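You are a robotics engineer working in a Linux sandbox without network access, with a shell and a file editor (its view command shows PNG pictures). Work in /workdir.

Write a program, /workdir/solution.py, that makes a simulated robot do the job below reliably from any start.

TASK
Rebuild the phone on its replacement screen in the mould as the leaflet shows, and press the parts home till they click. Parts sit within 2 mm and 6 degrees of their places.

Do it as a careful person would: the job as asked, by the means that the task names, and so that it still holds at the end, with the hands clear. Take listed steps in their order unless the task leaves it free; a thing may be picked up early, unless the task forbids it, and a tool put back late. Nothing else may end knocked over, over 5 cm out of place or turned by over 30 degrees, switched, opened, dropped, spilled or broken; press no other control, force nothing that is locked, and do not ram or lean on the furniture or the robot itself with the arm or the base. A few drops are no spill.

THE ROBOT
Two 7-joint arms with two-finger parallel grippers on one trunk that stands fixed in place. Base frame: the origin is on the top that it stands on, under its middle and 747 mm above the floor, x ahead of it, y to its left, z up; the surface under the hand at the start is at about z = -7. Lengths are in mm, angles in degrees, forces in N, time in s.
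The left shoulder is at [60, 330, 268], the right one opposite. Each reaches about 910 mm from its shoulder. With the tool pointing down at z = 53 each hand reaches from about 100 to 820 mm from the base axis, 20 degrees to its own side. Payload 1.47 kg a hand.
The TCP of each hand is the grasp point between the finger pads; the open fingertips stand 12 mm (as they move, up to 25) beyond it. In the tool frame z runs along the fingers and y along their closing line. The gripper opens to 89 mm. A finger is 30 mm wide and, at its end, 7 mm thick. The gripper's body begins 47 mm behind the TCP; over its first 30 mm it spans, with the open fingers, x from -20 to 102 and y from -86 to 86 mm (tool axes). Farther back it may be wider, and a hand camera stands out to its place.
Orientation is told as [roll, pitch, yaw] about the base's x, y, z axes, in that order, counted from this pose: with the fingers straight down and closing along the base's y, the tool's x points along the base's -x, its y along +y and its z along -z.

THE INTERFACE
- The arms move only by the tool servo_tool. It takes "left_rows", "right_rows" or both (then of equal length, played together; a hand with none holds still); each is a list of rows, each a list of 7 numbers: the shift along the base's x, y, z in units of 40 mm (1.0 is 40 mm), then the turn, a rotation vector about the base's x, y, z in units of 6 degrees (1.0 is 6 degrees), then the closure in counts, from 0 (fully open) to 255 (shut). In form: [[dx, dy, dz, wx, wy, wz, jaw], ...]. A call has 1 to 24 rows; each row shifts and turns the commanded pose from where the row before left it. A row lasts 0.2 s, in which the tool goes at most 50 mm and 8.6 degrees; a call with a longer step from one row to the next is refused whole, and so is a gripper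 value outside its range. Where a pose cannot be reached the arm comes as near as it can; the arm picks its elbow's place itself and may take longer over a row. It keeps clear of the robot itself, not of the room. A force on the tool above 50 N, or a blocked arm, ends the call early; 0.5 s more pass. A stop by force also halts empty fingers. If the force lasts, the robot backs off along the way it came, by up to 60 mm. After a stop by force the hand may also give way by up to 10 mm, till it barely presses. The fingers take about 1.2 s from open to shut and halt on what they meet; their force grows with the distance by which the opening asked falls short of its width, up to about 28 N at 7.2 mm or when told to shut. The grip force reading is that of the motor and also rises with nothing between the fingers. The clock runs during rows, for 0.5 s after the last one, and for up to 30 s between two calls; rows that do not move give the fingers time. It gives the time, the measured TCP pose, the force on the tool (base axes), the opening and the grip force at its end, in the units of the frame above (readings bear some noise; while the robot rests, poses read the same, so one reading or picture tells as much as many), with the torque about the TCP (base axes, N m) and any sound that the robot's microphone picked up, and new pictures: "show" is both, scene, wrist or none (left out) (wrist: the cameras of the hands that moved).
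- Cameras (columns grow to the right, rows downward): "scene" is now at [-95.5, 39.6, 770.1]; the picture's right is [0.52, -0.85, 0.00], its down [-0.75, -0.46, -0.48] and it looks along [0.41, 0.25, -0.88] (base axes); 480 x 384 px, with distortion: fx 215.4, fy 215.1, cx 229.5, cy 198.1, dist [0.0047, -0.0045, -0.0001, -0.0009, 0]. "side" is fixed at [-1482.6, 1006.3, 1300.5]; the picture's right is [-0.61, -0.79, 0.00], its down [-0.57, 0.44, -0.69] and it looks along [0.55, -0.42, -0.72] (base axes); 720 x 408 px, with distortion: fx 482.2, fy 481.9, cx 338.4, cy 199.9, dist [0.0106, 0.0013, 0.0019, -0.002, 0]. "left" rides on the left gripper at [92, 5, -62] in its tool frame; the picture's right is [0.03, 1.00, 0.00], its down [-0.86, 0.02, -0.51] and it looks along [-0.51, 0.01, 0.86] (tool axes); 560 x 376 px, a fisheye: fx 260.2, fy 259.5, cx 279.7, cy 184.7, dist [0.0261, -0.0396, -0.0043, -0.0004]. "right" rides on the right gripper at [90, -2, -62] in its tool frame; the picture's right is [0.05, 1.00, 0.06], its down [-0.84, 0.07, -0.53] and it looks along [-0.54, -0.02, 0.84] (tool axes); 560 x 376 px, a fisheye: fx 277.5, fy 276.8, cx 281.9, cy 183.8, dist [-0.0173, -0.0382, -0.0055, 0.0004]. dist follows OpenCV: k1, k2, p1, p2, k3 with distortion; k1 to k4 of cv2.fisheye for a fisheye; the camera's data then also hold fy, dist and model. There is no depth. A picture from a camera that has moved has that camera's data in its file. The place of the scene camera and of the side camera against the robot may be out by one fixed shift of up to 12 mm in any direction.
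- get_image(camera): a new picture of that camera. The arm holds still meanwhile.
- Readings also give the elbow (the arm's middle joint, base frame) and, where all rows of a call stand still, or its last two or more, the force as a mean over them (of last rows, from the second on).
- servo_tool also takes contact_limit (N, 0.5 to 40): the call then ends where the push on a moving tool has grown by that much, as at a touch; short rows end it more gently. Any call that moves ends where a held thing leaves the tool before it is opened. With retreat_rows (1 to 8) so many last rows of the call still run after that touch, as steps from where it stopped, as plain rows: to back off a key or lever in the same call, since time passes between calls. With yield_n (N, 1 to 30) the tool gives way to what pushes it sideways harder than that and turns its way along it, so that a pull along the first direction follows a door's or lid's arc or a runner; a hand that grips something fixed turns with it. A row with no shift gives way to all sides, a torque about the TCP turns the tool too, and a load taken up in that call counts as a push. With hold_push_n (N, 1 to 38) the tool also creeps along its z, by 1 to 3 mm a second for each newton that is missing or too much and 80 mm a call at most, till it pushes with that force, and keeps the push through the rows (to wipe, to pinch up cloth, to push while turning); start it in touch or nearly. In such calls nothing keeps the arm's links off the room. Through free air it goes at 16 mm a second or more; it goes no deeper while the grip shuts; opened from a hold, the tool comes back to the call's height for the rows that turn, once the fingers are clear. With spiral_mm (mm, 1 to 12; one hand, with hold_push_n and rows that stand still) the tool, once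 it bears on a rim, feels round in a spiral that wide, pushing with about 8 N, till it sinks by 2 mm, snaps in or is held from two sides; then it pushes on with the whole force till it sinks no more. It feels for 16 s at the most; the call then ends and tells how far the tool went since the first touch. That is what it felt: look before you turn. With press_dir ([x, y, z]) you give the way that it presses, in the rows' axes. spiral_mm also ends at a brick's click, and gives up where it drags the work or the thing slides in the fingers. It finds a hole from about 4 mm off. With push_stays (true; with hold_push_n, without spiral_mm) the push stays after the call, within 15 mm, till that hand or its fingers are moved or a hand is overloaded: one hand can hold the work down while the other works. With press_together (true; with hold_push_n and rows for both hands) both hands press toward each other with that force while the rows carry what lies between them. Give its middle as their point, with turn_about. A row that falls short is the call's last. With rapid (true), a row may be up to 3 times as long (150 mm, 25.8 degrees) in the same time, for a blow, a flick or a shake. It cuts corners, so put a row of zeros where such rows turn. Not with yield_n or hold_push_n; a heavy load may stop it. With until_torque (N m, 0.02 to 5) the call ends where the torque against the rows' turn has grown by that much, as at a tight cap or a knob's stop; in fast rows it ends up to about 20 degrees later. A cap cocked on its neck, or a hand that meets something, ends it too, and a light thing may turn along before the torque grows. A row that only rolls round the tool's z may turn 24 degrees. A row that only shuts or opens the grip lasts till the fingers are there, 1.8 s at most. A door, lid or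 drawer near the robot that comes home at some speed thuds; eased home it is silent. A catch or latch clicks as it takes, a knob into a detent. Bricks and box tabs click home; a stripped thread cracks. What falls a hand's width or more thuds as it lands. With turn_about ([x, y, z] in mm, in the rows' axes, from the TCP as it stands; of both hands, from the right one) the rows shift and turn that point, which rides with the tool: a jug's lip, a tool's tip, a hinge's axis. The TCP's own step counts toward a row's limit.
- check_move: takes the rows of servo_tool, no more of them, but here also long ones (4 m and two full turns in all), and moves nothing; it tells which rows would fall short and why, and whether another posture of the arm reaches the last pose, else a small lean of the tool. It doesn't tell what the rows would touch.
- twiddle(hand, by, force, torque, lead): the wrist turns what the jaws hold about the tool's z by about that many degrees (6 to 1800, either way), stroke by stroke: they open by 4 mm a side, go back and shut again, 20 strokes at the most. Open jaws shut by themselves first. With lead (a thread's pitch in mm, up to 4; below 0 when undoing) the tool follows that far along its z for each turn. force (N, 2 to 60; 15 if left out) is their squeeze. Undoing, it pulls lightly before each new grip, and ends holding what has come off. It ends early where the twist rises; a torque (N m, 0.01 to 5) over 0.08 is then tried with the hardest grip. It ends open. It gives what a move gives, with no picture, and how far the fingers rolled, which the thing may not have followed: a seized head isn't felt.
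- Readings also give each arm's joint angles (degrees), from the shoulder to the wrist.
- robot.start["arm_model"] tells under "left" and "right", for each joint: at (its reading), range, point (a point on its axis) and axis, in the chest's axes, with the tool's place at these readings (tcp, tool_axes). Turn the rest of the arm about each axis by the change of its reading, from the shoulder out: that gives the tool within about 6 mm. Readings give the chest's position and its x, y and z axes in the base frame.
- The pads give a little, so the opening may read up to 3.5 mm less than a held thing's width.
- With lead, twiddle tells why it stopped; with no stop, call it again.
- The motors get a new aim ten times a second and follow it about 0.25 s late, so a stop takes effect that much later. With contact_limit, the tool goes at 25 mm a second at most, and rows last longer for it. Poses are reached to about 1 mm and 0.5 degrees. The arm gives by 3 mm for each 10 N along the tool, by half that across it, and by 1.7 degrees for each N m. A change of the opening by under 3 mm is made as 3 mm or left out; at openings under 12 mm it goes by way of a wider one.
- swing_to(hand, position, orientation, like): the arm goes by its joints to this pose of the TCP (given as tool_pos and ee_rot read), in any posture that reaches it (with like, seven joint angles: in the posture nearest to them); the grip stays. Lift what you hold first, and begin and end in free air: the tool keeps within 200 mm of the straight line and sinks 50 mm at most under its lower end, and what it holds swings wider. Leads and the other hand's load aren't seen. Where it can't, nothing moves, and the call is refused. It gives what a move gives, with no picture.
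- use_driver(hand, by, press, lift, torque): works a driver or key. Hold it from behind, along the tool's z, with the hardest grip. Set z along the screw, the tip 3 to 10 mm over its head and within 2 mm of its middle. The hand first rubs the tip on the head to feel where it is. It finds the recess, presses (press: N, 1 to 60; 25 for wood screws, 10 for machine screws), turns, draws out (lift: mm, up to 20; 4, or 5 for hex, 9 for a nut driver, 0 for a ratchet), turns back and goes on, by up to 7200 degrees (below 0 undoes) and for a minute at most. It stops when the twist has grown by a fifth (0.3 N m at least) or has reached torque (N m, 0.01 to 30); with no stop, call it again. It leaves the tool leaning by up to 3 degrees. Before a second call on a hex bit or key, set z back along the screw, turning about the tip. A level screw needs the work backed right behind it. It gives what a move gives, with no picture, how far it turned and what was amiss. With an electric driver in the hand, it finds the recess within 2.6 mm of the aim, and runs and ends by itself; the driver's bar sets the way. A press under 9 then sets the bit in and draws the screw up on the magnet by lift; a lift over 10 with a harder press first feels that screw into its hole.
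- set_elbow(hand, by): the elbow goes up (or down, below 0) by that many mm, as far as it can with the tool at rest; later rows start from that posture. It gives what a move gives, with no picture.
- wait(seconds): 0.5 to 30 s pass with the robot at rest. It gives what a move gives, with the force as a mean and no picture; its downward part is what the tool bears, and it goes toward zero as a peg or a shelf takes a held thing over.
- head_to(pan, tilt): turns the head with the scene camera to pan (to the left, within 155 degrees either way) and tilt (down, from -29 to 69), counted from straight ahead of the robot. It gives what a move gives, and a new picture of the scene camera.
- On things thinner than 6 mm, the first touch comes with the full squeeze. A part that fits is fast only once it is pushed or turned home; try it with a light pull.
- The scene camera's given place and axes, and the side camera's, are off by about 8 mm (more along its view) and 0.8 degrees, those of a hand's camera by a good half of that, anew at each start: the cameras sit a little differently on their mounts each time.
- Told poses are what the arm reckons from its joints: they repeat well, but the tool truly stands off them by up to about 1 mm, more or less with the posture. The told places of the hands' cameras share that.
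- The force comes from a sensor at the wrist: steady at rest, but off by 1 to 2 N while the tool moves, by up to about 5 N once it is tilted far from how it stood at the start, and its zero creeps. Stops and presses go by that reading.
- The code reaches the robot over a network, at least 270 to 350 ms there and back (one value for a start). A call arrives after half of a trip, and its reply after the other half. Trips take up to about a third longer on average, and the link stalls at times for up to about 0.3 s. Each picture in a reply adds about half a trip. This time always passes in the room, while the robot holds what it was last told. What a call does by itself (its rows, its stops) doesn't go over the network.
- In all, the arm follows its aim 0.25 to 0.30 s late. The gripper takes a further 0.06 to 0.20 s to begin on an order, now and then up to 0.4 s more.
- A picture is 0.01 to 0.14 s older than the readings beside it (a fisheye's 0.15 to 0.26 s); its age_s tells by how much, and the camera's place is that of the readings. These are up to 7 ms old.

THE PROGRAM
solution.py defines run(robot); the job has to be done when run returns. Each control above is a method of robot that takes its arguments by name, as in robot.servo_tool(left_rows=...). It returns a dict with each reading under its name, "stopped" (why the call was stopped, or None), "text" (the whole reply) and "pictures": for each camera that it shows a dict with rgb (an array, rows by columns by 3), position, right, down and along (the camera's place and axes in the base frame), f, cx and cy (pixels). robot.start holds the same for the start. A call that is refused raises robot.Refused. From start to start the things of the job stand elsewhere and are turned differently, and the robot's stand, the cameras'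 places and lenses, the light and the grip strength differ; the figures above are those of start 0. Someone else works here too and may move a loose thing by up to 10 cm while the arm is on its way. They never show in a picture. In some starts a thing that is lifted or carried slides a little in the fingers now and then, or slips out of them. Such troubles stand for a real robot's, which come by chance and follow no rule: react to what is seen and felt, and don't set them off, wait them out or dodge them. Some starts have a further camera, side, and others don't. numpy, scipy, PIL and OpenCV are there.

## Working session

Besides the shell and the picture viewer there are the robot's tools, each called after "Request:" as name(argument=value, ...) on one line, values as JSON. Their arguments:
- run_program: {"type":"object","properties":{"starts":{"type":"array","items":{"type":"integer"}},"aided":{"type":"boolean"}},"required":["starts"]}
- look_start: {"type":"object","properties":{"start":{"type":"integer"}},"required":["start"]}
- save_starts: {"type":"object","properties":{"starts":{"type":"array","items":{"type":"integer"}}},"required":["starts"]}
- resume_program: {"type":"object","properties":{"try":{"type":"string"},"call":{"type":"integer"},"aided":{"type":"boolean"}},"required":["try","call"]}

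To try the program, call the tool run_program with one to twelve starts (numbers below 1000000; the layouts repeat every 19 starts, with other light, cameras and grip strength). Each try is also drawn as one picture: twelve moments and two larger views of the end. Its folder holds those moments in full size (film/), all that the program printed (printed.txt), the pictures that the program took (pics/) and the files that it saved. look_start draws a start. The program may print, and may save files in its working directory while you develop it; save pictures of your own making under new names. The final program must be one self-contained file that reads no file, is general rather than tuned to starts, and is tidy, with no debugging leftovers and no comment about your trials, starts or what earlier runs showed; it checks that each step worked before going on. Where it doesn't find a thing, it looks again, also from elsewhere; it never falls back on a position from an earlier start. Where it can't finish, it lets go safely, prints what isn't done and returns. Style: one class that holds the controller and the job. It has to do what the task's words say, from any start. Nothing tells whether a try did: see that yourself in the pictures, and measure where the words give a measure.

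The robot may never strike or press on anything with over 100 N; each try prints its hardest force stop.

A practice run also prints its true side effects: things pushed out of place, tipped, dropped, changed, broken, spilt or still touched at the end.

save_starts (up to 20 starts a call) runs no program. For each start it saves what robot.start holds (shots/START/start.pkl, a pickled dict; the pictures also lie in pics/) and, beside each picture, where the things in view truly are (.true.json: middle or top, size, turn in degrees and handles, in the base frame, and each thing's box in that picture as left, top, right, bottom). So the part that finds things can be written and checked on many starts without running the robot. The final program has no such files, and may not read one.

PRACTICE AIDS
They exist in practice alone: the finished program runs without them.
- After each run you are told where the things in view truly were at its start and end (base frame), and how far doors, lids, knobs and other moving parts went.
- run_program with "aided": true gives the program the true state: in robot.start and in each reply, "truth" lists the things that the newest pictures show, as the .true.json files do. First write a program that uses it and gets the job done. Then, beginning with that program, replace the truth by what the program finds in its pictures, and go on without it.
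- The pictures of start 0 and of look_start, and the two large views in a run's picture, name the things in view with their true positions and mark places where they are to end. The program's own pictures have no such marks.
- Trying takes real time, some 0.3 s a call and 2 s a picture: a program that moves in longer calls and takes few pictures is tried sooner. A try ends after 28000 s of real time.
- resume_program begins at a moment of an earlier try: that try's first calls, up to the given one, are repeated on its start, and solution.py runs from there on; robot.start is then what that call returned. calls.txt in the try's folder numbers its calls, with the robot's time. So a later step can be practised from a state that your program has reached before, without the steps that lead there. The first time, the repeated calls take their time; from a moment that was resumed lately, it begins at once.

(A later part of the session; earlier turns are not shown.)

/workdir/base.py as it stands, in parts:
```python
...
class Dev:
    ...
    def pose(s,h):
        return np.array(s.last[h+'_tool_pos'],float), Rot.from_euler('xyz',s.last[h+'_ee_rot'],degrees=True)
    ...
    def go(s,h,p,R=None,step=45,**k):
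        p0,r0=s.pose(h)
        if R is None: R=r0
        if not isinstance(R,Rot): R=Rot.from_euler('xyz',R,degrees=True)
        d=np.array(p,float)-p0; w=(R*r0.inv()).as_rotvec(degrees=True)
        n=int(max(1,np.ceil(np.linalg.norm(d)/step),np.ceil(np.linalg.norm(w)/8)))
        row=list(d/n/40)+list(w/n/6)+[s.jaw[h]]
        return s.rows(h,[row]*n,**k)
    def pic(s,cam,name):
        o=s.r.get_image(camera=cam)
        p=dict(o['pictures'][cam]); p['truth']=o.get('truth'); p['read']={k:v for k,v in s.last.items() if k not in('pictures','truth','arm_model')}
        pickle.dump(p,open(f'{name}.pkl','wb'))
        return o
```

```bash
cd /workdir; ls -R runs | head -90; cut -c1-300 runs/002_start9/printed.txt | head -120; cat runs/002_start9/calls.txt | cut -c1-200
```

```text
runs:
002_start9

runs/002_start9:
calls.txt
film
film.png
leaf.pkl
leaf0.pkl
leaf1.pkl
leaf10.pkl
leaf11.pkl
leaf2.pkl
leaf3.pkl
leaf4.pkl
leaf5.pkl
leaf6.pkl
leaf7.pkl
leaf8.pkl
leaf9.pkl
mould0.pkl
mould1.pkl
pics
printed.txt
scene.pkl
solution.py
top.pkl

runs/002_start9/film:
00_0s.png
01_6s.png
02_6s.png
03_12s.png
04_17s.png
05_17s.png
06_22s.png
07_22s.png
08_28s.png
09_33s.png
10_33s.png
11_33s.png

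runs/002_start9/pics:
000_left.json
000_left.png
000_right.json
000_right.png
000_scene.json
000_scene.png
000_side.json
000_side.png
003_left.json
003_left.png
006_left.json
006_left.png
008_left.json
008_left.png
010_left.json
010_left.png
013_left.json
013_left.png
015_left.json
015_left.png
017_left.json
017_left.png
020_left.json
020_left.png
022_left.json
022_left.png
024_left.json
024_left.png
027_left.json
027_left.png
029_left.json
029_left.png
031_left.json
031_left.png
034_left.json
034_left.png
036_left.json
036_left.png
038_left.json
038_left.png
039_scene.json
039_scene.png
[{'name': 'replacement screen', 'centre': [357.0, 187.0, 11.0], 'size': [118.0, 56.0, 2.0], 'yaw': 38.0, 'tilt': 0, 'foot_top_z': [10.0, 12.0]}, {'name': 'small earpiece', 'centre': [220.0, -326.0, 12.0], 'size': [7.0, 13.0, 3.0], 'yaw': -82.0, 'tilt': 0, 'foot_top_z': [10.0, 13.0]}, {'name': 'coin 
clock: 1.3
left_tool_pos: [528.5, -4.7, 340.5]
left_ee_rot: [-0.1, 0.0, 0.0]
left_force: [-0.1, -0.1, 0.0]
left_ft_torque: [0.02, 0.0, 0.0]
left_gripper_width: 88.8
left_finger_force: 0.1
left_joint angles: [18.9, 22.5, 23.0, 70.7, -8.5, 88.4, -139.4]
left_elbow: [202.0, 260.1, 520.0]
right_tool_pos: [254.2, -680.5, 330.0]
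right_ee_rot: [0.0, 0.0, 0.1]
right_force: [-0.1, 0.0, 0.0]
right_ft_torque: [0.0, -0.01, 0.0]
right_gripper_width: 88.8
right_finger_force: 0.1
right_joint angles: [-60.7, -15.2, -0.3, 116.0, -0.1, 79.3, 118.9]
right_elbow: [47.0, -307.0, 564.9]
left joints allow a turn about the tool's z of: [40.0, -320.0]
chest position: [0.0, -0.0, 268.1]
chest axes: [[1.0, 0.0, 0.0], [0.0, 1.0, 0.0], [0.0, 0.0, 1.0]]
head pan, tilt: [2.7, 62.4]
clock: 3.5
left_tool_pos: [299.7, 0.5, 339.1]
left_ee_rot: [0.0, 0.0, 0.0]
left_force: [-0.1, 0.0, 0.2]
left_ft_torque: [0.02, -0.01, 0.0]
left_gripper_width: 88.8
left_finger_force: 0.0
left_joint angles: [21.5, -15.9, 27.8, 113.0, 7.4, 81.2, -132.7]
left_elbow: [18.0, 320.0, 563.1]
right_tool_pos: [254.2, -680.5, 330.0]
right_ee_rot: [0.0, 0.0, 0.1]
right_force: [0.0, 0.0, 0.0]
right_ft_torque: [0.0, 0.0, 0.0]
right_gripper_width: 88.8
right_finger_force: 0.0
right_joint angles: [-60.7, -15.2, -0.3, 115.9, -0.1, 79.3, 118.9]
right_elbow: [47.0, -307.0, 564.9]
left joints allow a turn about the tool's z of: [40.0, -350.0]
chest position: [0.0, -0.0, 268.1]
chest axes: [[1.0, 0.0001, 0.0], [-0.0001, 1.0, 0.0], [0.0, 0.0, 1.0]]
head pan, tilt: [2.7, 62.4]
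taken
[{'name': 'replacement screen', 'centre': [357.0, 187.0, 11.0], 'size': [118.0, 56.0, 2.0], 'yaw': 38.0, 'tilt': 0, 'foot_top_z': [10.0, 12.0]}, {'name': 'small earpiece', 'centre': [220.0, -326.0, 12.0], 'size': [7.0, 13.0, 3.0], 'yaw': -82.0, 'tilt': 0, 'foot_top_z': [10.0, 13.0]}, {'name': 'coin 
clock: 6.0
left_tool_pos: [330.9, -40.7, 250.0]
left_ee_rot: [0.2, -35.0, -0.2]
left_force: [0.0, 0.6, -1.7]
left_ft_torque: [-0.08, -0.14, -0.06]
left_gripper_width: 88.8
left_finger_force: 0.0
left_joint angles: [14.2, -19.2, 48.0, 135.2, -24.4, 43.6, -101.7]
left_elbow: [-11.1, 308.0, 556.0]
right_tool_pos: [254.1, -680.5, 330.0]
right_ee_rot: [0.0, 0.0, 0.1]
right_force: [0.0, -0.1, 0.0]
right_ft_torque: [0.01, 0.0, 0.0]
right_gripper_width: 88.8
right_finger_force: 0.2
right_joint angles: [-60.7, -15.2, -0.3, 116.0, -0.1, 79.3, 118.9]
right_elbow: [47.0, -307.0, 564.9]
left joints allow a turn about the tool's z of: [80.0, -260.0]
chest position: [0.0, -0.0, 268.1]
chest axes: [[1.0, 0.0, 0.0], [0.0, 1.0, 0.0], [0.0, 0.0, 1.0]]
head pan, tilt: [2.7, 62.4]
[439.8  90.4 290.5]
[440.2  -0.  289.8]
[440.1 -80.1 290.1]
[ 439.6 -170.3  289.4]
[ 415.  -170.1  215.7]
[415.4 -79.3 214.9]
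[4.146e+02 3.000e-01 2.143e+02]
[414.9  89.4 215.9]
[390.3  89.6 149. ]
[389.8   0.  150.9]
[390.3 -79.2 149.1]
[ 389.7 -170.5  149.9]
[{'name': 'replacement screen', 'centre': [357.0, 187.0, 11.0], 'size': [118.0, 56.0, 2.0], 'yaw': 38.0, 'tilt': 0, 'foot_top_z': [10.0, 12.0]}, {'name': 'small earpiece', 'centre': [220.0, -326.0, 12.0], 'size': [7.0, 13.0, 3.0], 'yaw': -82.0, 'tilt': 0, 'foot_top_z': [10.0, 13.0]}, {'name': 'coin 
[{'name': 'replacement screen', 'centre': [357.0, 187.0, 11.0], 'size': [118.0, 56.0, 2.0], 'yaw': 38.0, 'tilt': 0, 'foot_top_z': [10.0, 12.0]}, {'name': 'small earpiece', 'centre': [220.0, -326.0, 12.0], 'size': [7.0, 13.0, 3.0], 'yaw': -82.0, 'tilt': 0, 'foot_top_z': [10.0, 13.0]}, {'name': 'coin 
[{'name': 'replacement screen', 'centre': [357.0, 187.0, 11.0], 'size': [118.0, 56.0, 2.0], 'yaw': 38.0, 'tilt': 0, 'foot_top_z': [10.0, 12.0]}, {'name': 'small earpiece', 'centre': [220.0, -326.0, 12.0], 'size': [7.0, 13.0, 3.0], 'yaw': -82.0, 'tilt': 0, 'foot_top_z': [10.0, 13.0]}, {'name': 'coin 
1 1.3 s servo_tool
2 3.5 s servo_tool
3 3.8 s get_image
4 6.0 s servo_tool
5 6.3 s get_image
6 8.1 s servo_tool
7 8.4 s get_image
8 10.2 s servo_tool
9 10.5 s get_image
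10 11.9 s servo_tool
11 12.2 s get_image
12 13.8 s servo_tool
13 14.1 s get_image
14 15.5 s servo_tool
15 15.8 s get_image
16 17.4 s servo_tool
17 17.7 s get_image
18 19.1 s servo_tool
19 19.4 s get_image
20 20.7 s servo_tool
21 21.0 s get_image
22 22.5 s servo_tool
23 22.8 s get_image
24 24.4 s servo_tool
25 24.7 s get_image
26 26.1 s servo_tool
27 26.4 s get_image
28 28.0 s servo_tool
29 28.3 s get_image
30 30.3 s servo_tool
31 30.6 s get_image
32 32.0 s servo_tool
33 32.4 s get_image
34 32.9 s get_image
```

View /workdir/runs/002_start9/film.png

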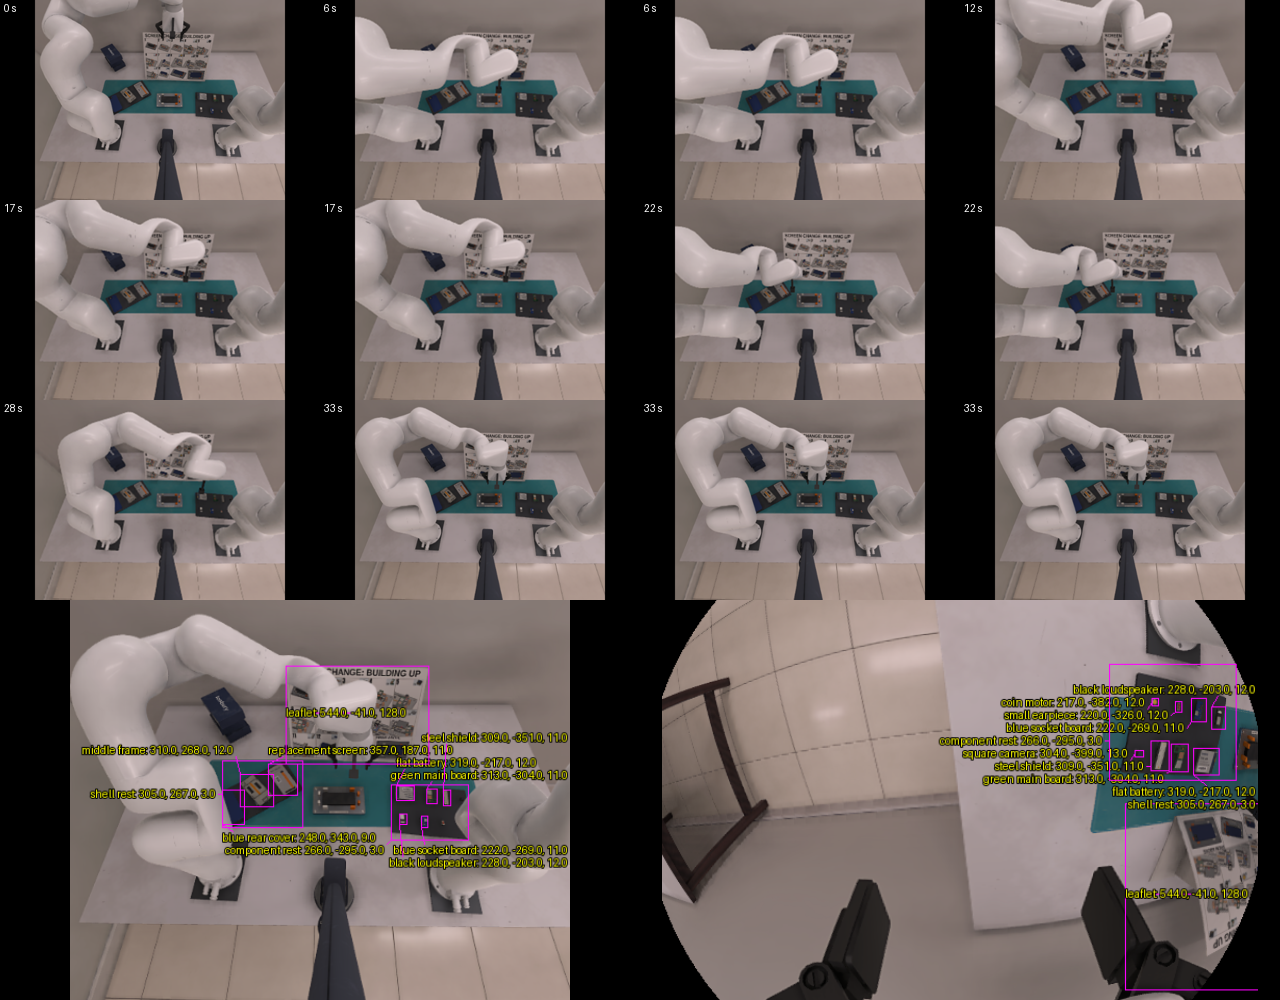

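```bash
cd /workdir; python3 -c "
import cv2,numpy as np,pickle
def L(n): return pickle.load(open(f'runs/002_start9/{n}.pkl','rb'))['rgb'][::-1,::-1,::-1]
cv2.imwrite('v/a.png',cv2.resize(L('leaf'),None,fx=2.5,fy=2.5,interpolation=cv2.INTER_CUBIC))
cv2.imwrite('v/b.png',np.vstack([np.hstack([L(f'leaf{i}')[:,40:-40] for i in r]) for r in ((0,1,2,3),(7,6,5,4),(8,9,10,11))]))
cv2.imwrite('v/c.png',np.hstack([L(n) for n in ('top','mould0','mould1')]))
"
```

```text
(no output)
```

View /workdir/v/b.png

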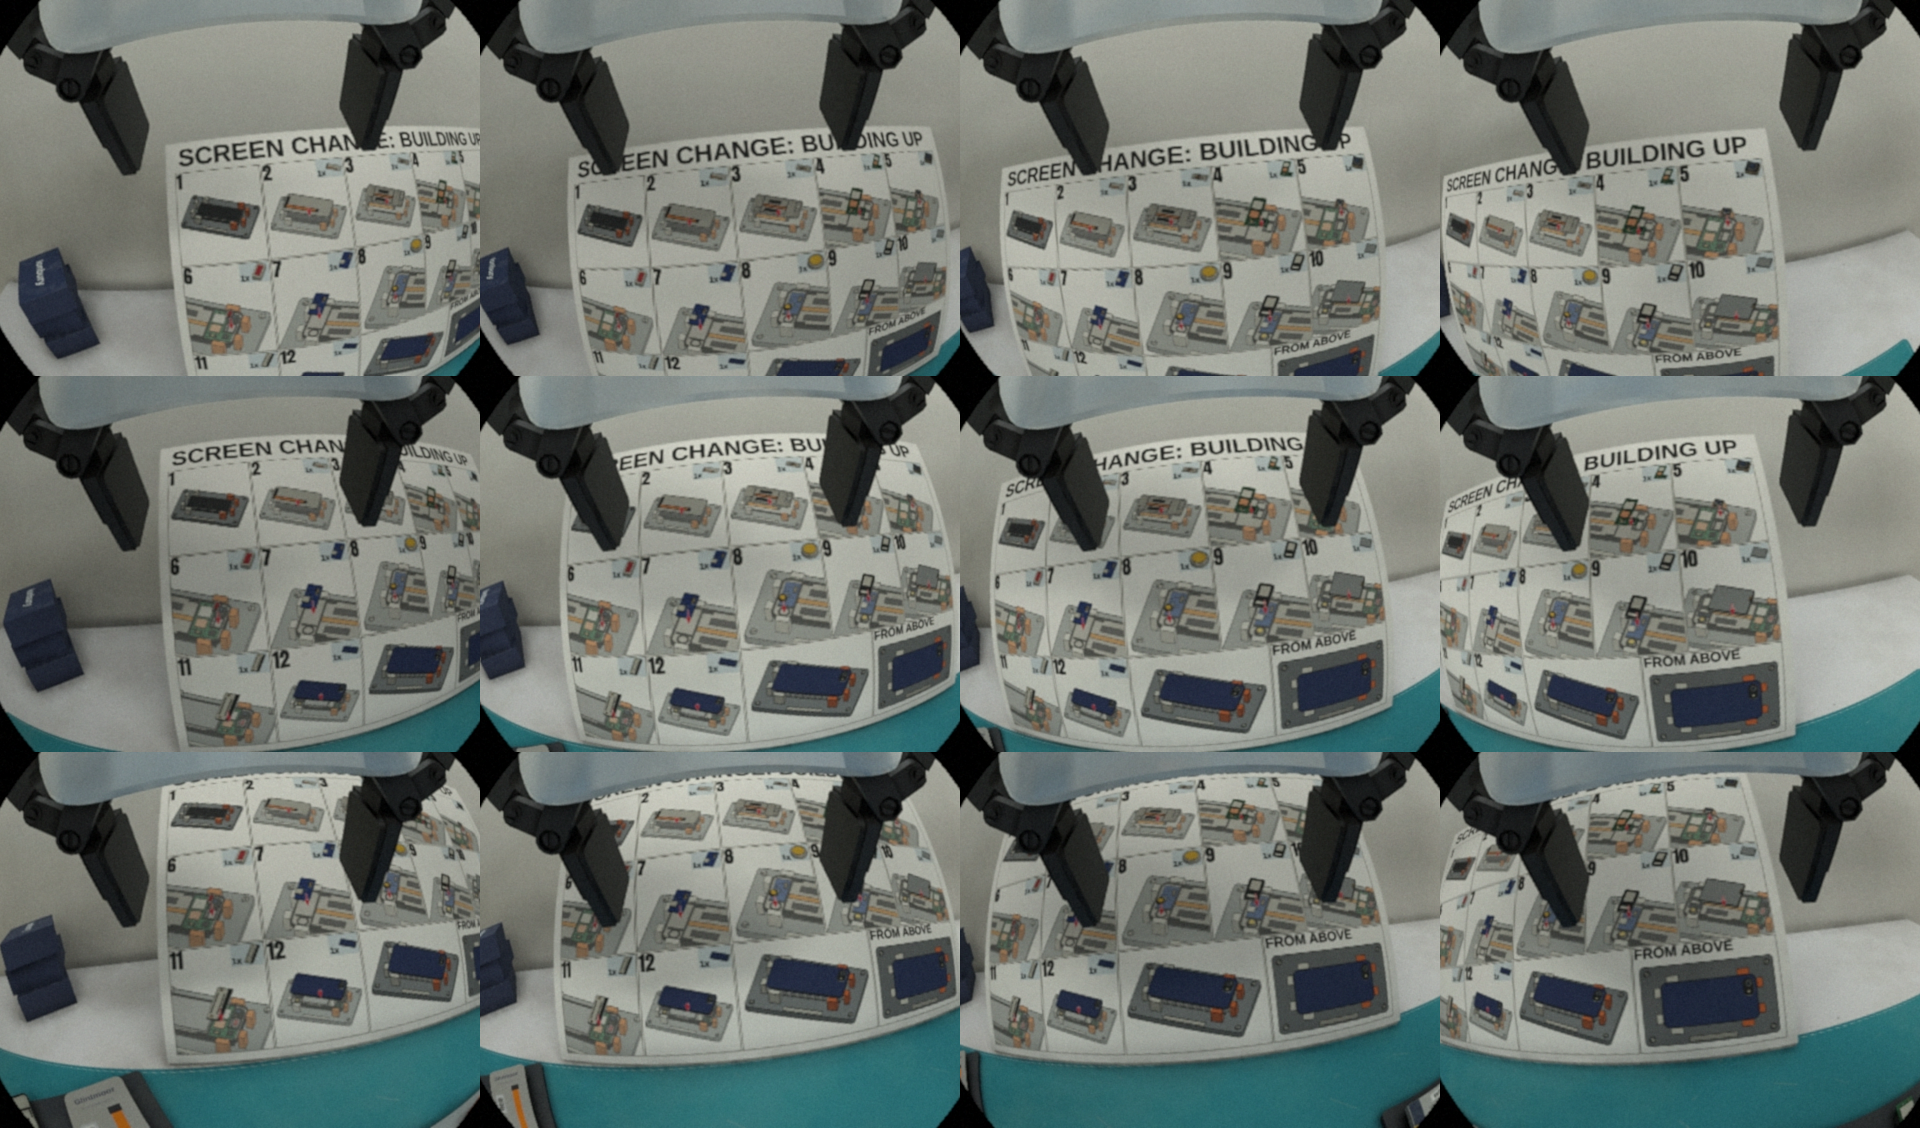

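View /workdir/v/c.png

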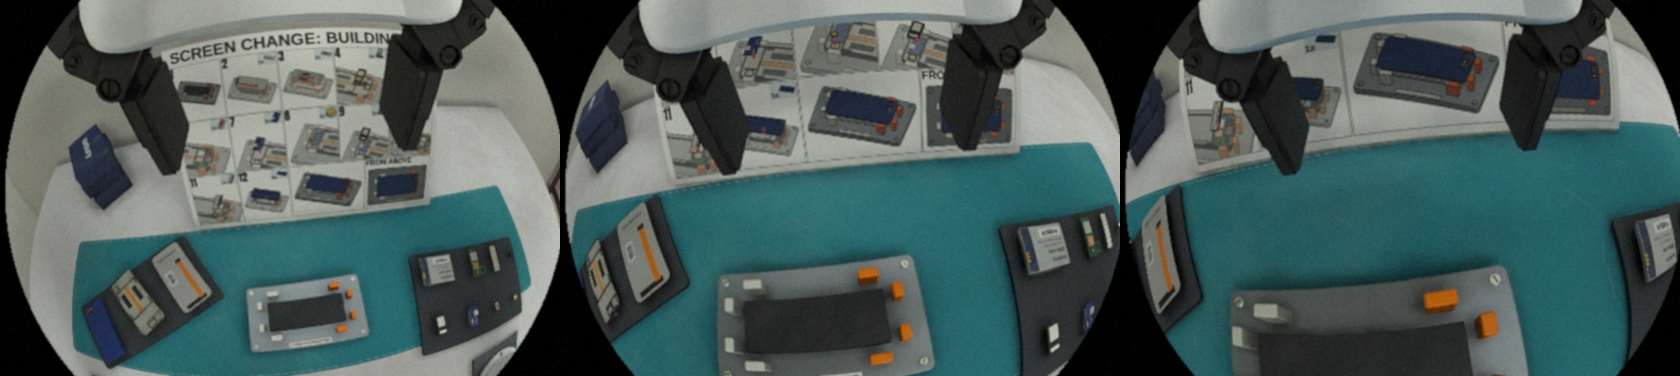

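```bash
cd /workdir; cat > geo.py <<'E'
import numpy as np, cv2, pickle, json
def project(c,P):
    P=np.asarray(P,float); d=P-np.asarray(c['position'])
    x=d@np.asarray(c['right']); y=d@np.asarray(c['down']); z=d@np.asarray(c['along']); k=c['dist']
    if c['model']=='fisheye':
        r=np.hypot(x,y)+1e-12; t=np.arctan2(r,z); t2=t*t
        td=t*(1+t2*(k[0]+t2*(k[1]+t2*(k[2]+t2*k[3]))))
        td=np.where(t<1.25,td,9)
        u,v=td*x/r,td*y/r
    else:
        z=np.maximum(z,1e-3); a,b=x/z,y/z; r2=np.minimum(a*a+b*b,4)
        g=1+r2*(k[0]+r2*(k[1]+r2*k[4]))
        u=a*g+2*k[2]*a*b+k[3]*(r2+2*a*a); v=b*g+k[2]*(r2+2*b*b)+2*k[3]*a*b
    return np.stack([c['f']*u+c['cx'],c['fy']*v+c['cy']],-1)
def plane(c,o,ex,ey,w,h,res):
    """picture of a plane, ex to the right, ey up; centre o"""
    nx,ny=int(round(w/res)),int(round(h/res))
    a=(np.arange(nx)-(nx-1)/2)*res; b=-(np.arange(ny)-(ny-1)/2)*res
    P=np.asarray(o,float)+a[None,:,None]*np.asarray(ex,float)+b[:,None,None]*np.asarray(ey,float)
    uv=project(c,P).astype(np.float32)
    return cv2.remap(c['rgb'],uv[...,0],uv[...,1],cv2.INTER_CUBIC)
def ortho(c,o,yaw,w,h,res):
    a=np.radians(yaw); return plane(c,o,[np.cos(a),np.sin(a),0],[-np.sin(a),np.cos(a),0],w,h,res)
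def load(f):
    if f.endswith('.pkl'): return pickle.load(open(f,'rb'))
    c=json.load(open(f[:-4]+'.json')); c['rgb']=cv2.imread(f)[...,::-1].copy()
    for k in ('position','right','down','along','dist'): c[k]=np.array(c[k])
    return c
def save(n,im): cv2.imwrite(f'/workdir/v/{n}.png',np.ascontiguousarray(im[...,::-1] if im.ndim==3 else im))
def grid(ims,n,pad=2):
    h=max(i.shape[0] for i in ims)+pad; w=max(i.shape[1] for i in ims)+pad
    out=np.full((h*((len(ims)+n-1)//n),w*n,3),60,np.uint8)
    for k,i in enumerate(ims):
        if i.ndim==2: i=np.dstack([i]*3)
        out[k//n*h:k//n*h+i.shape[0],k%n*w:k%n*w+i.shape[1]]=i
    return out
def label(im,t,col=(255,255,0)):
    im=np.ascontiguousarray(im); cv2.putText(im,str(t),(2,12),0,0.45,col,1,cv2.LINE_AA); return im
def ticks(im,res,step=10):
    im=np.ascontiguousarray(im); h,w=im.shape[:2]
    for k in range(-60,61):
        x=int(round((w-1)/2+k*step/res)); y=int(round((h-1)/2-k*step/res))
        if 0<=x<w: cv2.line(im,(x,h-1),(x,h-8),(0,255,255),1); cv2.putText(im,str(k*step),(x-10,h-10),0,0.35,(0,255,255),1)
        if 0<=y<h: cv2.line(im,(0,y),(8,y),(0,255,255),1); cv2.putText(im,str(k*step),(10,y+4),0,0.35,(0,255,255),1)
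        for j in range(-60,61):
            y=int(round((h-1)/2-j*step/res))
            if 0<=x<w and 0<=y<h: im[y:y+2,x:x+2]=(0,255,255)
    return im
E
cat > e2.py <<'E'
def run(robot):
    d=Dev(robot)
    T={t['name']:t for t in robot.start['truth']}
    h='left'
    p,_=d.pose(h)
    d.go(h,[p[0],p[1],340]); d.go(h,[380,0,340])
    i=0
    for z,ys in ((240,(110,30,-50,-130,-200)),(160,(-200,-130,-50,30,110)),(85,(110,30,-70,-180))):
        for y in ys:
            x=448+96*(z+4)/264-42
            d.go(h,[x,y,z+10],[0,-55,0]); d.pic(h,f'leaf{i}'); i+=1
    d.go(h,[340,-40,150],[0,0,0])
    d.go(h,[350,-20,70],[0,0,0]); d.pic(h,'mould0')
    d.go(h,[350,30,50],[0,0,0]); d.pic(h,'mould1')
    d.go(h,[350,-70,50],[0,0,0]); d.pic(h,'mould2')
    d.go(h,[290,-70,50],[0,0,0]); d.pic(h,'mould3')
    d.go(h,[290,30,50],[0,0,0]); d.pic(h,'mould4')
    d.go(h,[340,30,90],[0,0,0])
    for n in ('replacement screen','middle frame','blue rear cover'):
        c=np.array(T[n]['centre']); yaw=-52; a=np.radians(yaw); e=np.array([np.cos(a),np.sin(a),0]); f=np.array([-e[1],e[0],0])
        for j,(u,v,z) in enumerate(((55,0,70),(55,30,35),(55,-30,35),(0,0,35))):
            d.go(h,c+u*e+v*f+[0,0,z],[0,0,yaw]); d.pic(h,n.split()[-1]+str(j))
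    h='right'
    d.go(h,[350,-400,150],[0,0,0])
    for k,n in (('batt','flat battery'),('main','green main board'),('shield','steel shield'),('camera','square camera'),('motor','coin motor'),('ear','small earpiece'),('socket','blue socket board'),('speaker','black loudspeaker')):
        c=np.array(T[n]['centre'])
        for j,(u,z) in enumerate(((65,28),(15,28))):
            d.go(h,c+[u,0,z],[0,0,0]); d.pic(h,k+str(j))
    print(d.last['text'])
E
cat base.py e2.py > solution.py
```

```text
(no output)
```

Request:
run_program(starts=[9], aided=true)

```text
start 9: the program ran to its end; ended at 100 s after 99 calls; force stops 0; side effects: none; picture: runs/003_start9/film.png
truly, at the start (base frame, mm): replacement screen middle [357.0, 187.0, 11.0], turned 38.0 degrees; small earpiece middle [220.0, -326.0, 12.0], turned -82.0 degrees; coin motor middle [217.0, -382.0, 12.0], turned -84.0 degrees; middle frame middle [310.0, 268.0, 12.0], turned -134.0 degrees; green main board middle [313.0, -304.0, 11.0], turned -95.0 degrees; square camera middle [304.0, -399.0, 13.0], turned -93.0 degrees; blue socket board middle [222.0, -269.0, 11.0], turned 85.0 degrees; black loudspeaker middle [228.0, -203.0, 12.0], turned -89.0 degrees; flat battery middle [319.0, -217.0, 12.0], turned 86.0 degrees; steel shield middle [309.0, -351.0, 11.0], turned -94.0 degrees; blue rear cover middle [248.0, 343.0, 9.0], turned 34.0 degrees; leaflet middle [544.0, -41.0, 128.0], turned -90.0 degrees
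truly, at the end (base frame, mm): replacement screen middle [357.0, 187.0, 11.0], turned 38.0 degrees; small earpiece middle [220.0, -326.0, 12.0], turned -82.0 degrees; coin motor middle [217.0, -382.0, 12.0], turned -84.0 degrees; middle frame middle [310.0, 268.0, 12.0], turned -134.0 degrees; green main board middle [313.0, -304.0, 11.0], turned -95.0 degrees; square camera middle [304.0, -399.0, 13.0], turned -93.0 degrees; blue socket board middle [222.0, -269.0, 11.0], turned 85.0 degrees; black loudspeaker middle [228.0, -203.0, 12.0], turned -89.0 degrees; flat battery middle [319.0, -217.0, 12.0], turned 86.0 degrees; steel shield middle [309.0, -351.0, 11.0], turned -94.0 degrees; blue rear cover middle [248.0, 343.0, 9.0], turned 34.0 degrees; component rest middle [266.0, -295.0, 3.0], turned -93.0 degrees; shell rest middle [305.0, 267.0, 3.0], turned -55.0 degrees; battery carton middle [593.0, 417.0, 15.0], turned -139.0 degrees; battery carton middle [593.0, 417.0, 91.0], turned -140.0 degrees; battery carton middle [600.0, 423.0, 53.0], turned -146.0 degrees
clock: 99.9
left_tool_pos: [296.8, 312.2, 43.3]
left_ee_rot: [0.0, 0.1, -51.9]
left_force: [-0.3, -0.1, -0.1]
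left_ft_torque: [0.02, -0.03, 0.0]
left_gripper_width: 88.8
left_finger_force: 0.2
left_joint angles: [-109.5, 97.7, 95.4, 167.6, -86.3, 98.8, -173.9]
left_elbow: [12.2, 622.1, 234.0]
right_tool_pos: [286.2, -250.8, 39.0]
right_ee_rot: [0.1, -0.3, -0.3]
right_force: [-0.5, -0.2, 0.0]
right_ft_torque: [0.03, -0.07, 0.0]
right_gripper_width: 88.8
right_finger_force: 0.0
right_joint angles: [-12.4, -25.2, 42.9, 173.6, 35.4, 29.9, 176.4]
right_elbow: [-19.8, -275.8, 550.0]
right hand out of reach, approached as far as the arm can: row 1 (row 1: the arm would meet the robot's body; short by 32.0 mm and 0.0 degrees)
right joints allow a turn about the tool's z of: [0.0, -360.0]
chest position: [0.0, -0.0, 268.1]
chest axes: [[1.0, 0.0, 0.0], [0.0, 1.0, 0.0], [0.0, 0.0, 1.0]]
head pan, tilt: [2.7, 62.4]
```

```bash
cd /workdir; python3 -c "
from geo import *
D='runs/003_start9/'
up=np.array([96,0,264.]);up/=np.linalg.norm(up)
ims=[];i=0
for z,ys in ((240,(110,30,-50,-130,-200)),(160,(-200,-130,-50,30,110)),(85,(110,30,-70,-180))):
  row=[]
  for y in ys:
    c=load(D+f'leaf{i}.pkl');i+=1
    zz=z-45
    row.append(plane(c,[448+96*(zz+4)/264,y+5,zz],[0,-1,0],up,100,95,0.16))
  if z==160: row=row[::-1]
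  ims+=row
ims=[np.clip(i*1.4,0,255).astype(np.uint8) for i in ims]
save('a',grid(ims[:6],3)); save('b',grid(ims[6:12],3))
"
```

```text
(no output)
```

View /workdir/v/a.png

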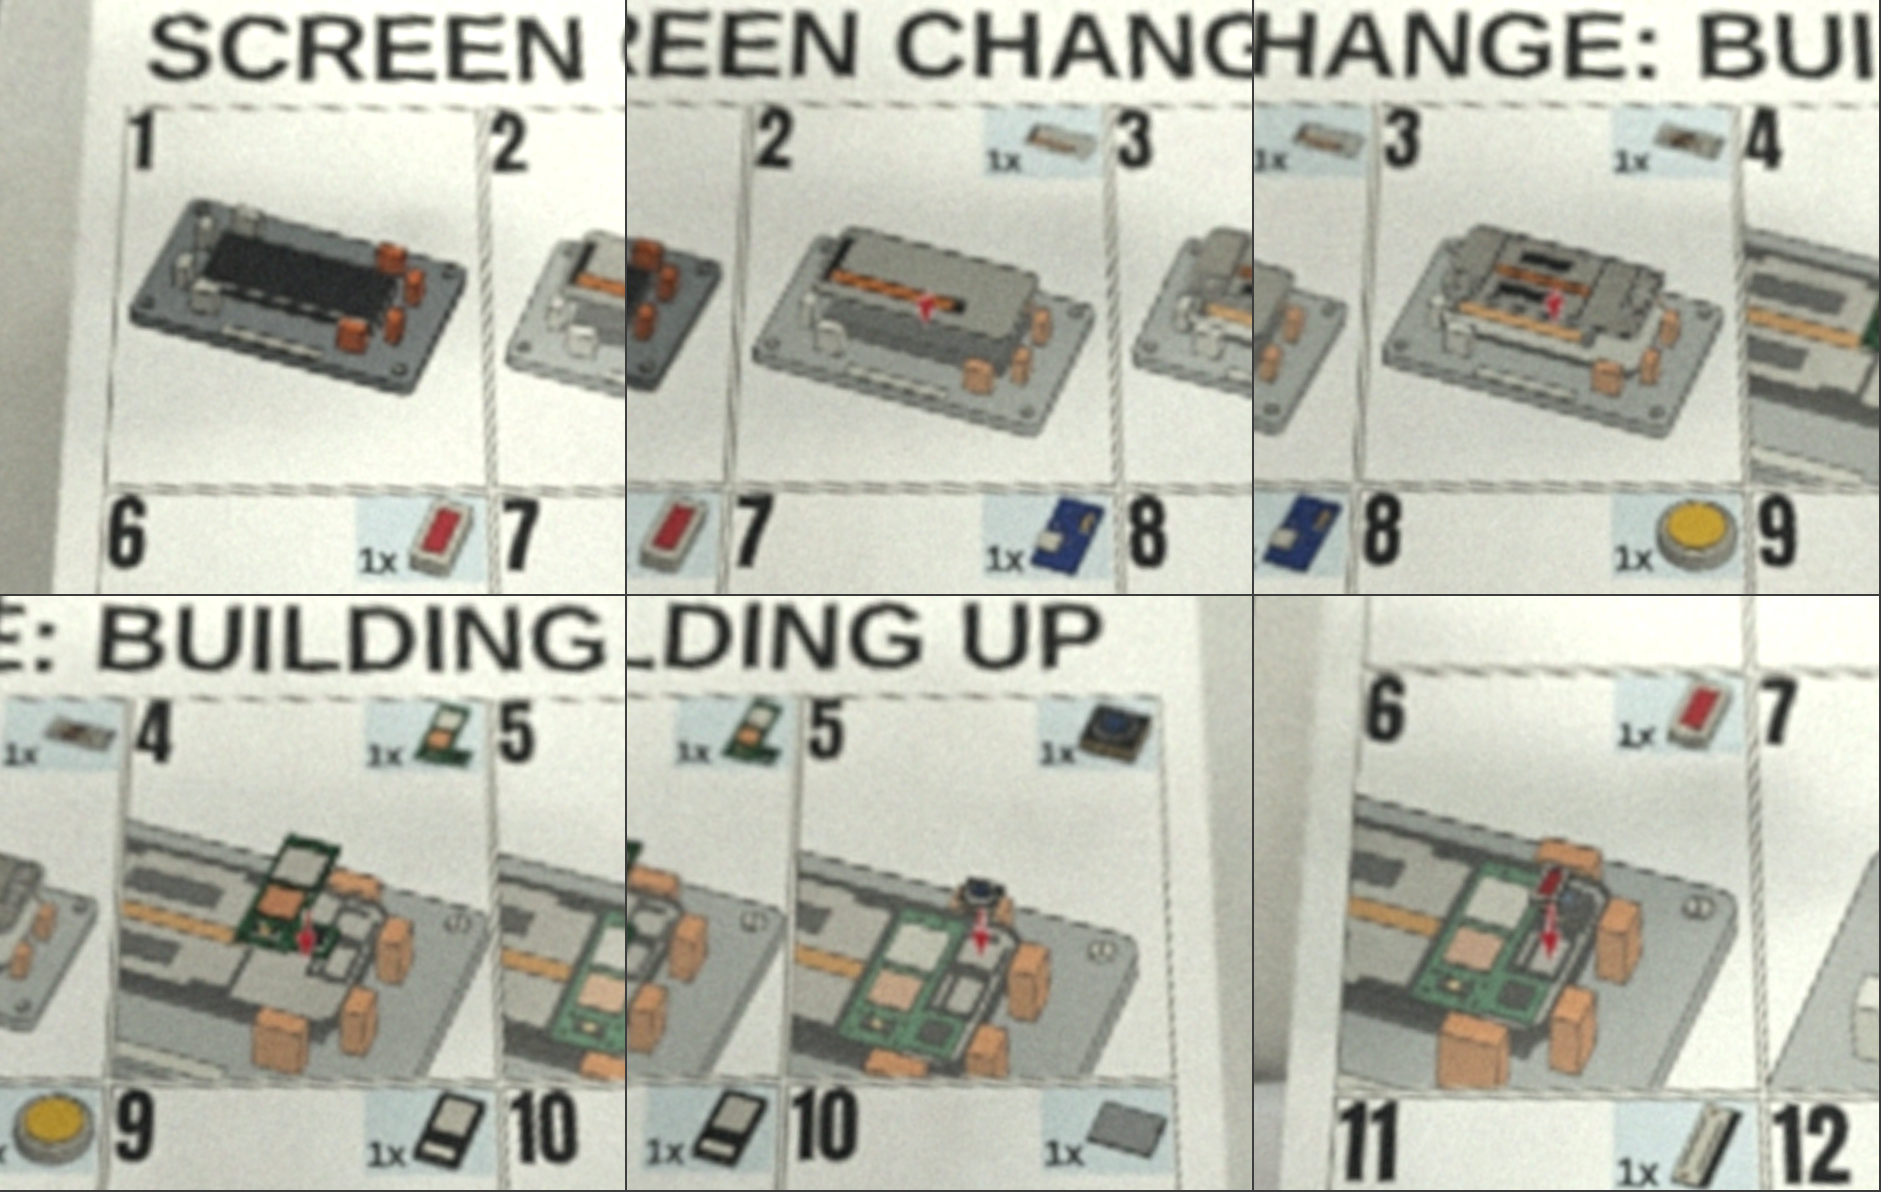

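View /workdir/v/b.png

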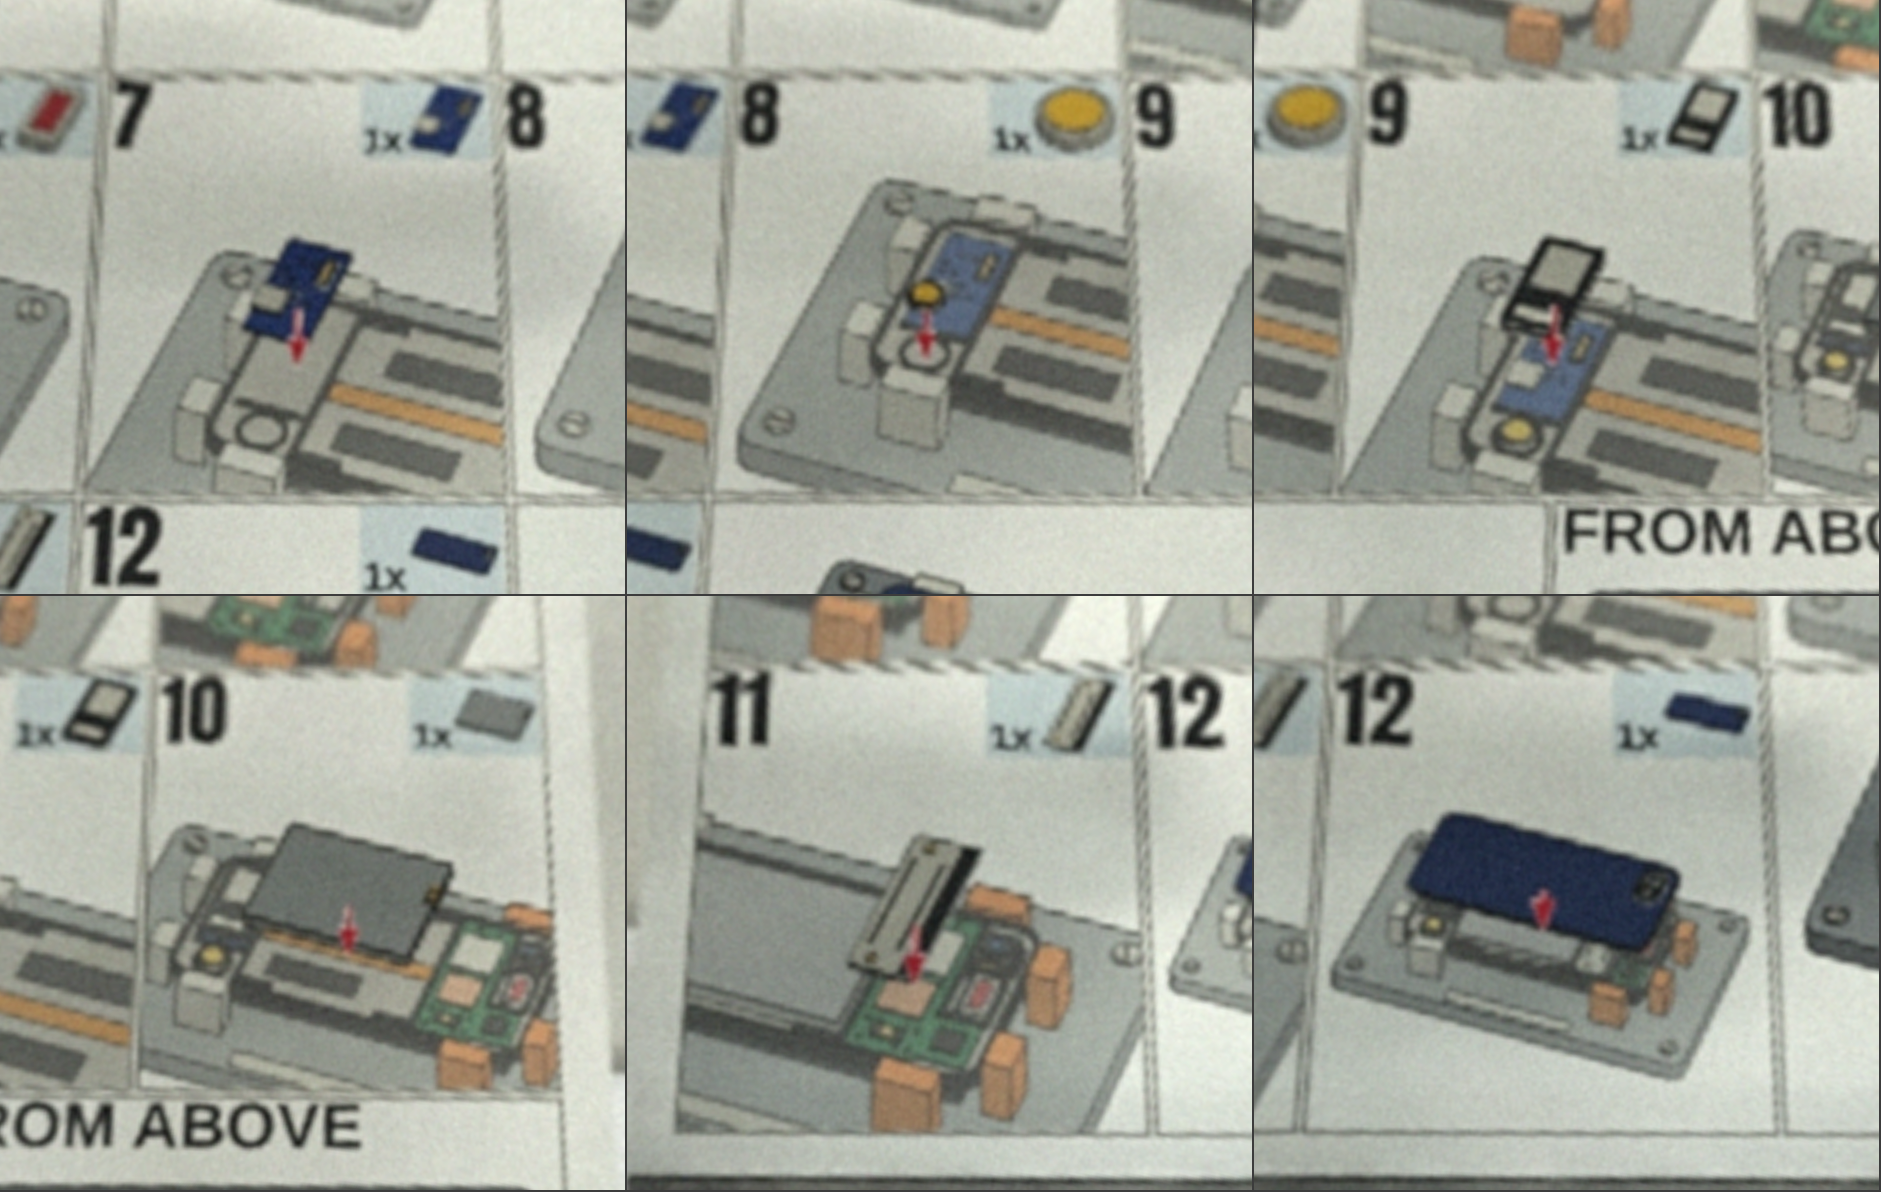

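```bash
cd /workdir; python3 -c "
from geo import *
D='runs/003_start9/'
ims=[]
for k,n in (('screen','replacement screen'),('frame','middle frame'),('cover','blue rear cover')):
    c=load(D+k+'0.pkl'); t=[t for t in c['truth'] if t['name']==n][0]
    print(c['position'],t)
    ims.append(ticks(np.clip(ortho(c,t['centre'][:2]+[t['foot_top_z'][1]-0.5],t['yaw'],130,66,0.14)*1.3,0,255).astype(np.uint8),0.14))
c=load(D+'mould0.pkl'); ims.append(ticks(ortho(c,[300,-20,10],-92,220,130,0.28),0.28,20))
save('a',grid(ims,2))
ims=[]
for k,n in (('batt','flat battery'),('main','green main board'),('shield','steel shield'),('camera','square camera'),('motor','coin motor'),('ear','small earpiece'),('socket','blue socket board'),('speaker','black loudspeaker')):
    c=load(D+k+'0.pkl'); t=[t for t in c['truth'] if t['name']==n][0]
    ims.append(ticks(np.clip(ortho(c,t['centre'][:2]+[t['foot_top_z'][1]-0.5],t['yaw'],66,60,0.14)*1.3,0,255).astype(np.uint8),0.14))
save('b',grid(ims,4))
save('c',grid([load(D+k+'.pkl')['rgb'][::-1,::-1] for k in ('mould1','mould3','mould4','frame1','frame2','frame3','cover3','shield1','ear1')],3))
"
```

```text
[336.3 214.  143.4] {'name': 'replacement screen', 'centre': [357.0, 187.0, 11.0], 'size': [118.0, 56.0, 2.0], 'yaw': 38.0, 'tilt': 0, 'foot_top_z': [10.0, 12.0]}
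[291.1 296.5 143.7] {'name': 'middle frame', 'centre': [310.0, 268.0, 12.0], 'size': [118.0, 56.0, 3.0], 'yaw': -134.0, 'tilt': 0, 'foot_top_z': [10.0, 14.0]}
[231.6 365.9 137.3] {'name': 'blue rear cover', 'centre': [248.0, 343.0, 9.0], 'size': [118.0, 56.0, 4.0], 'yaw': 34.0, 'tilt': 0, 'foot_top_z': [7.0, 11.0]}
```

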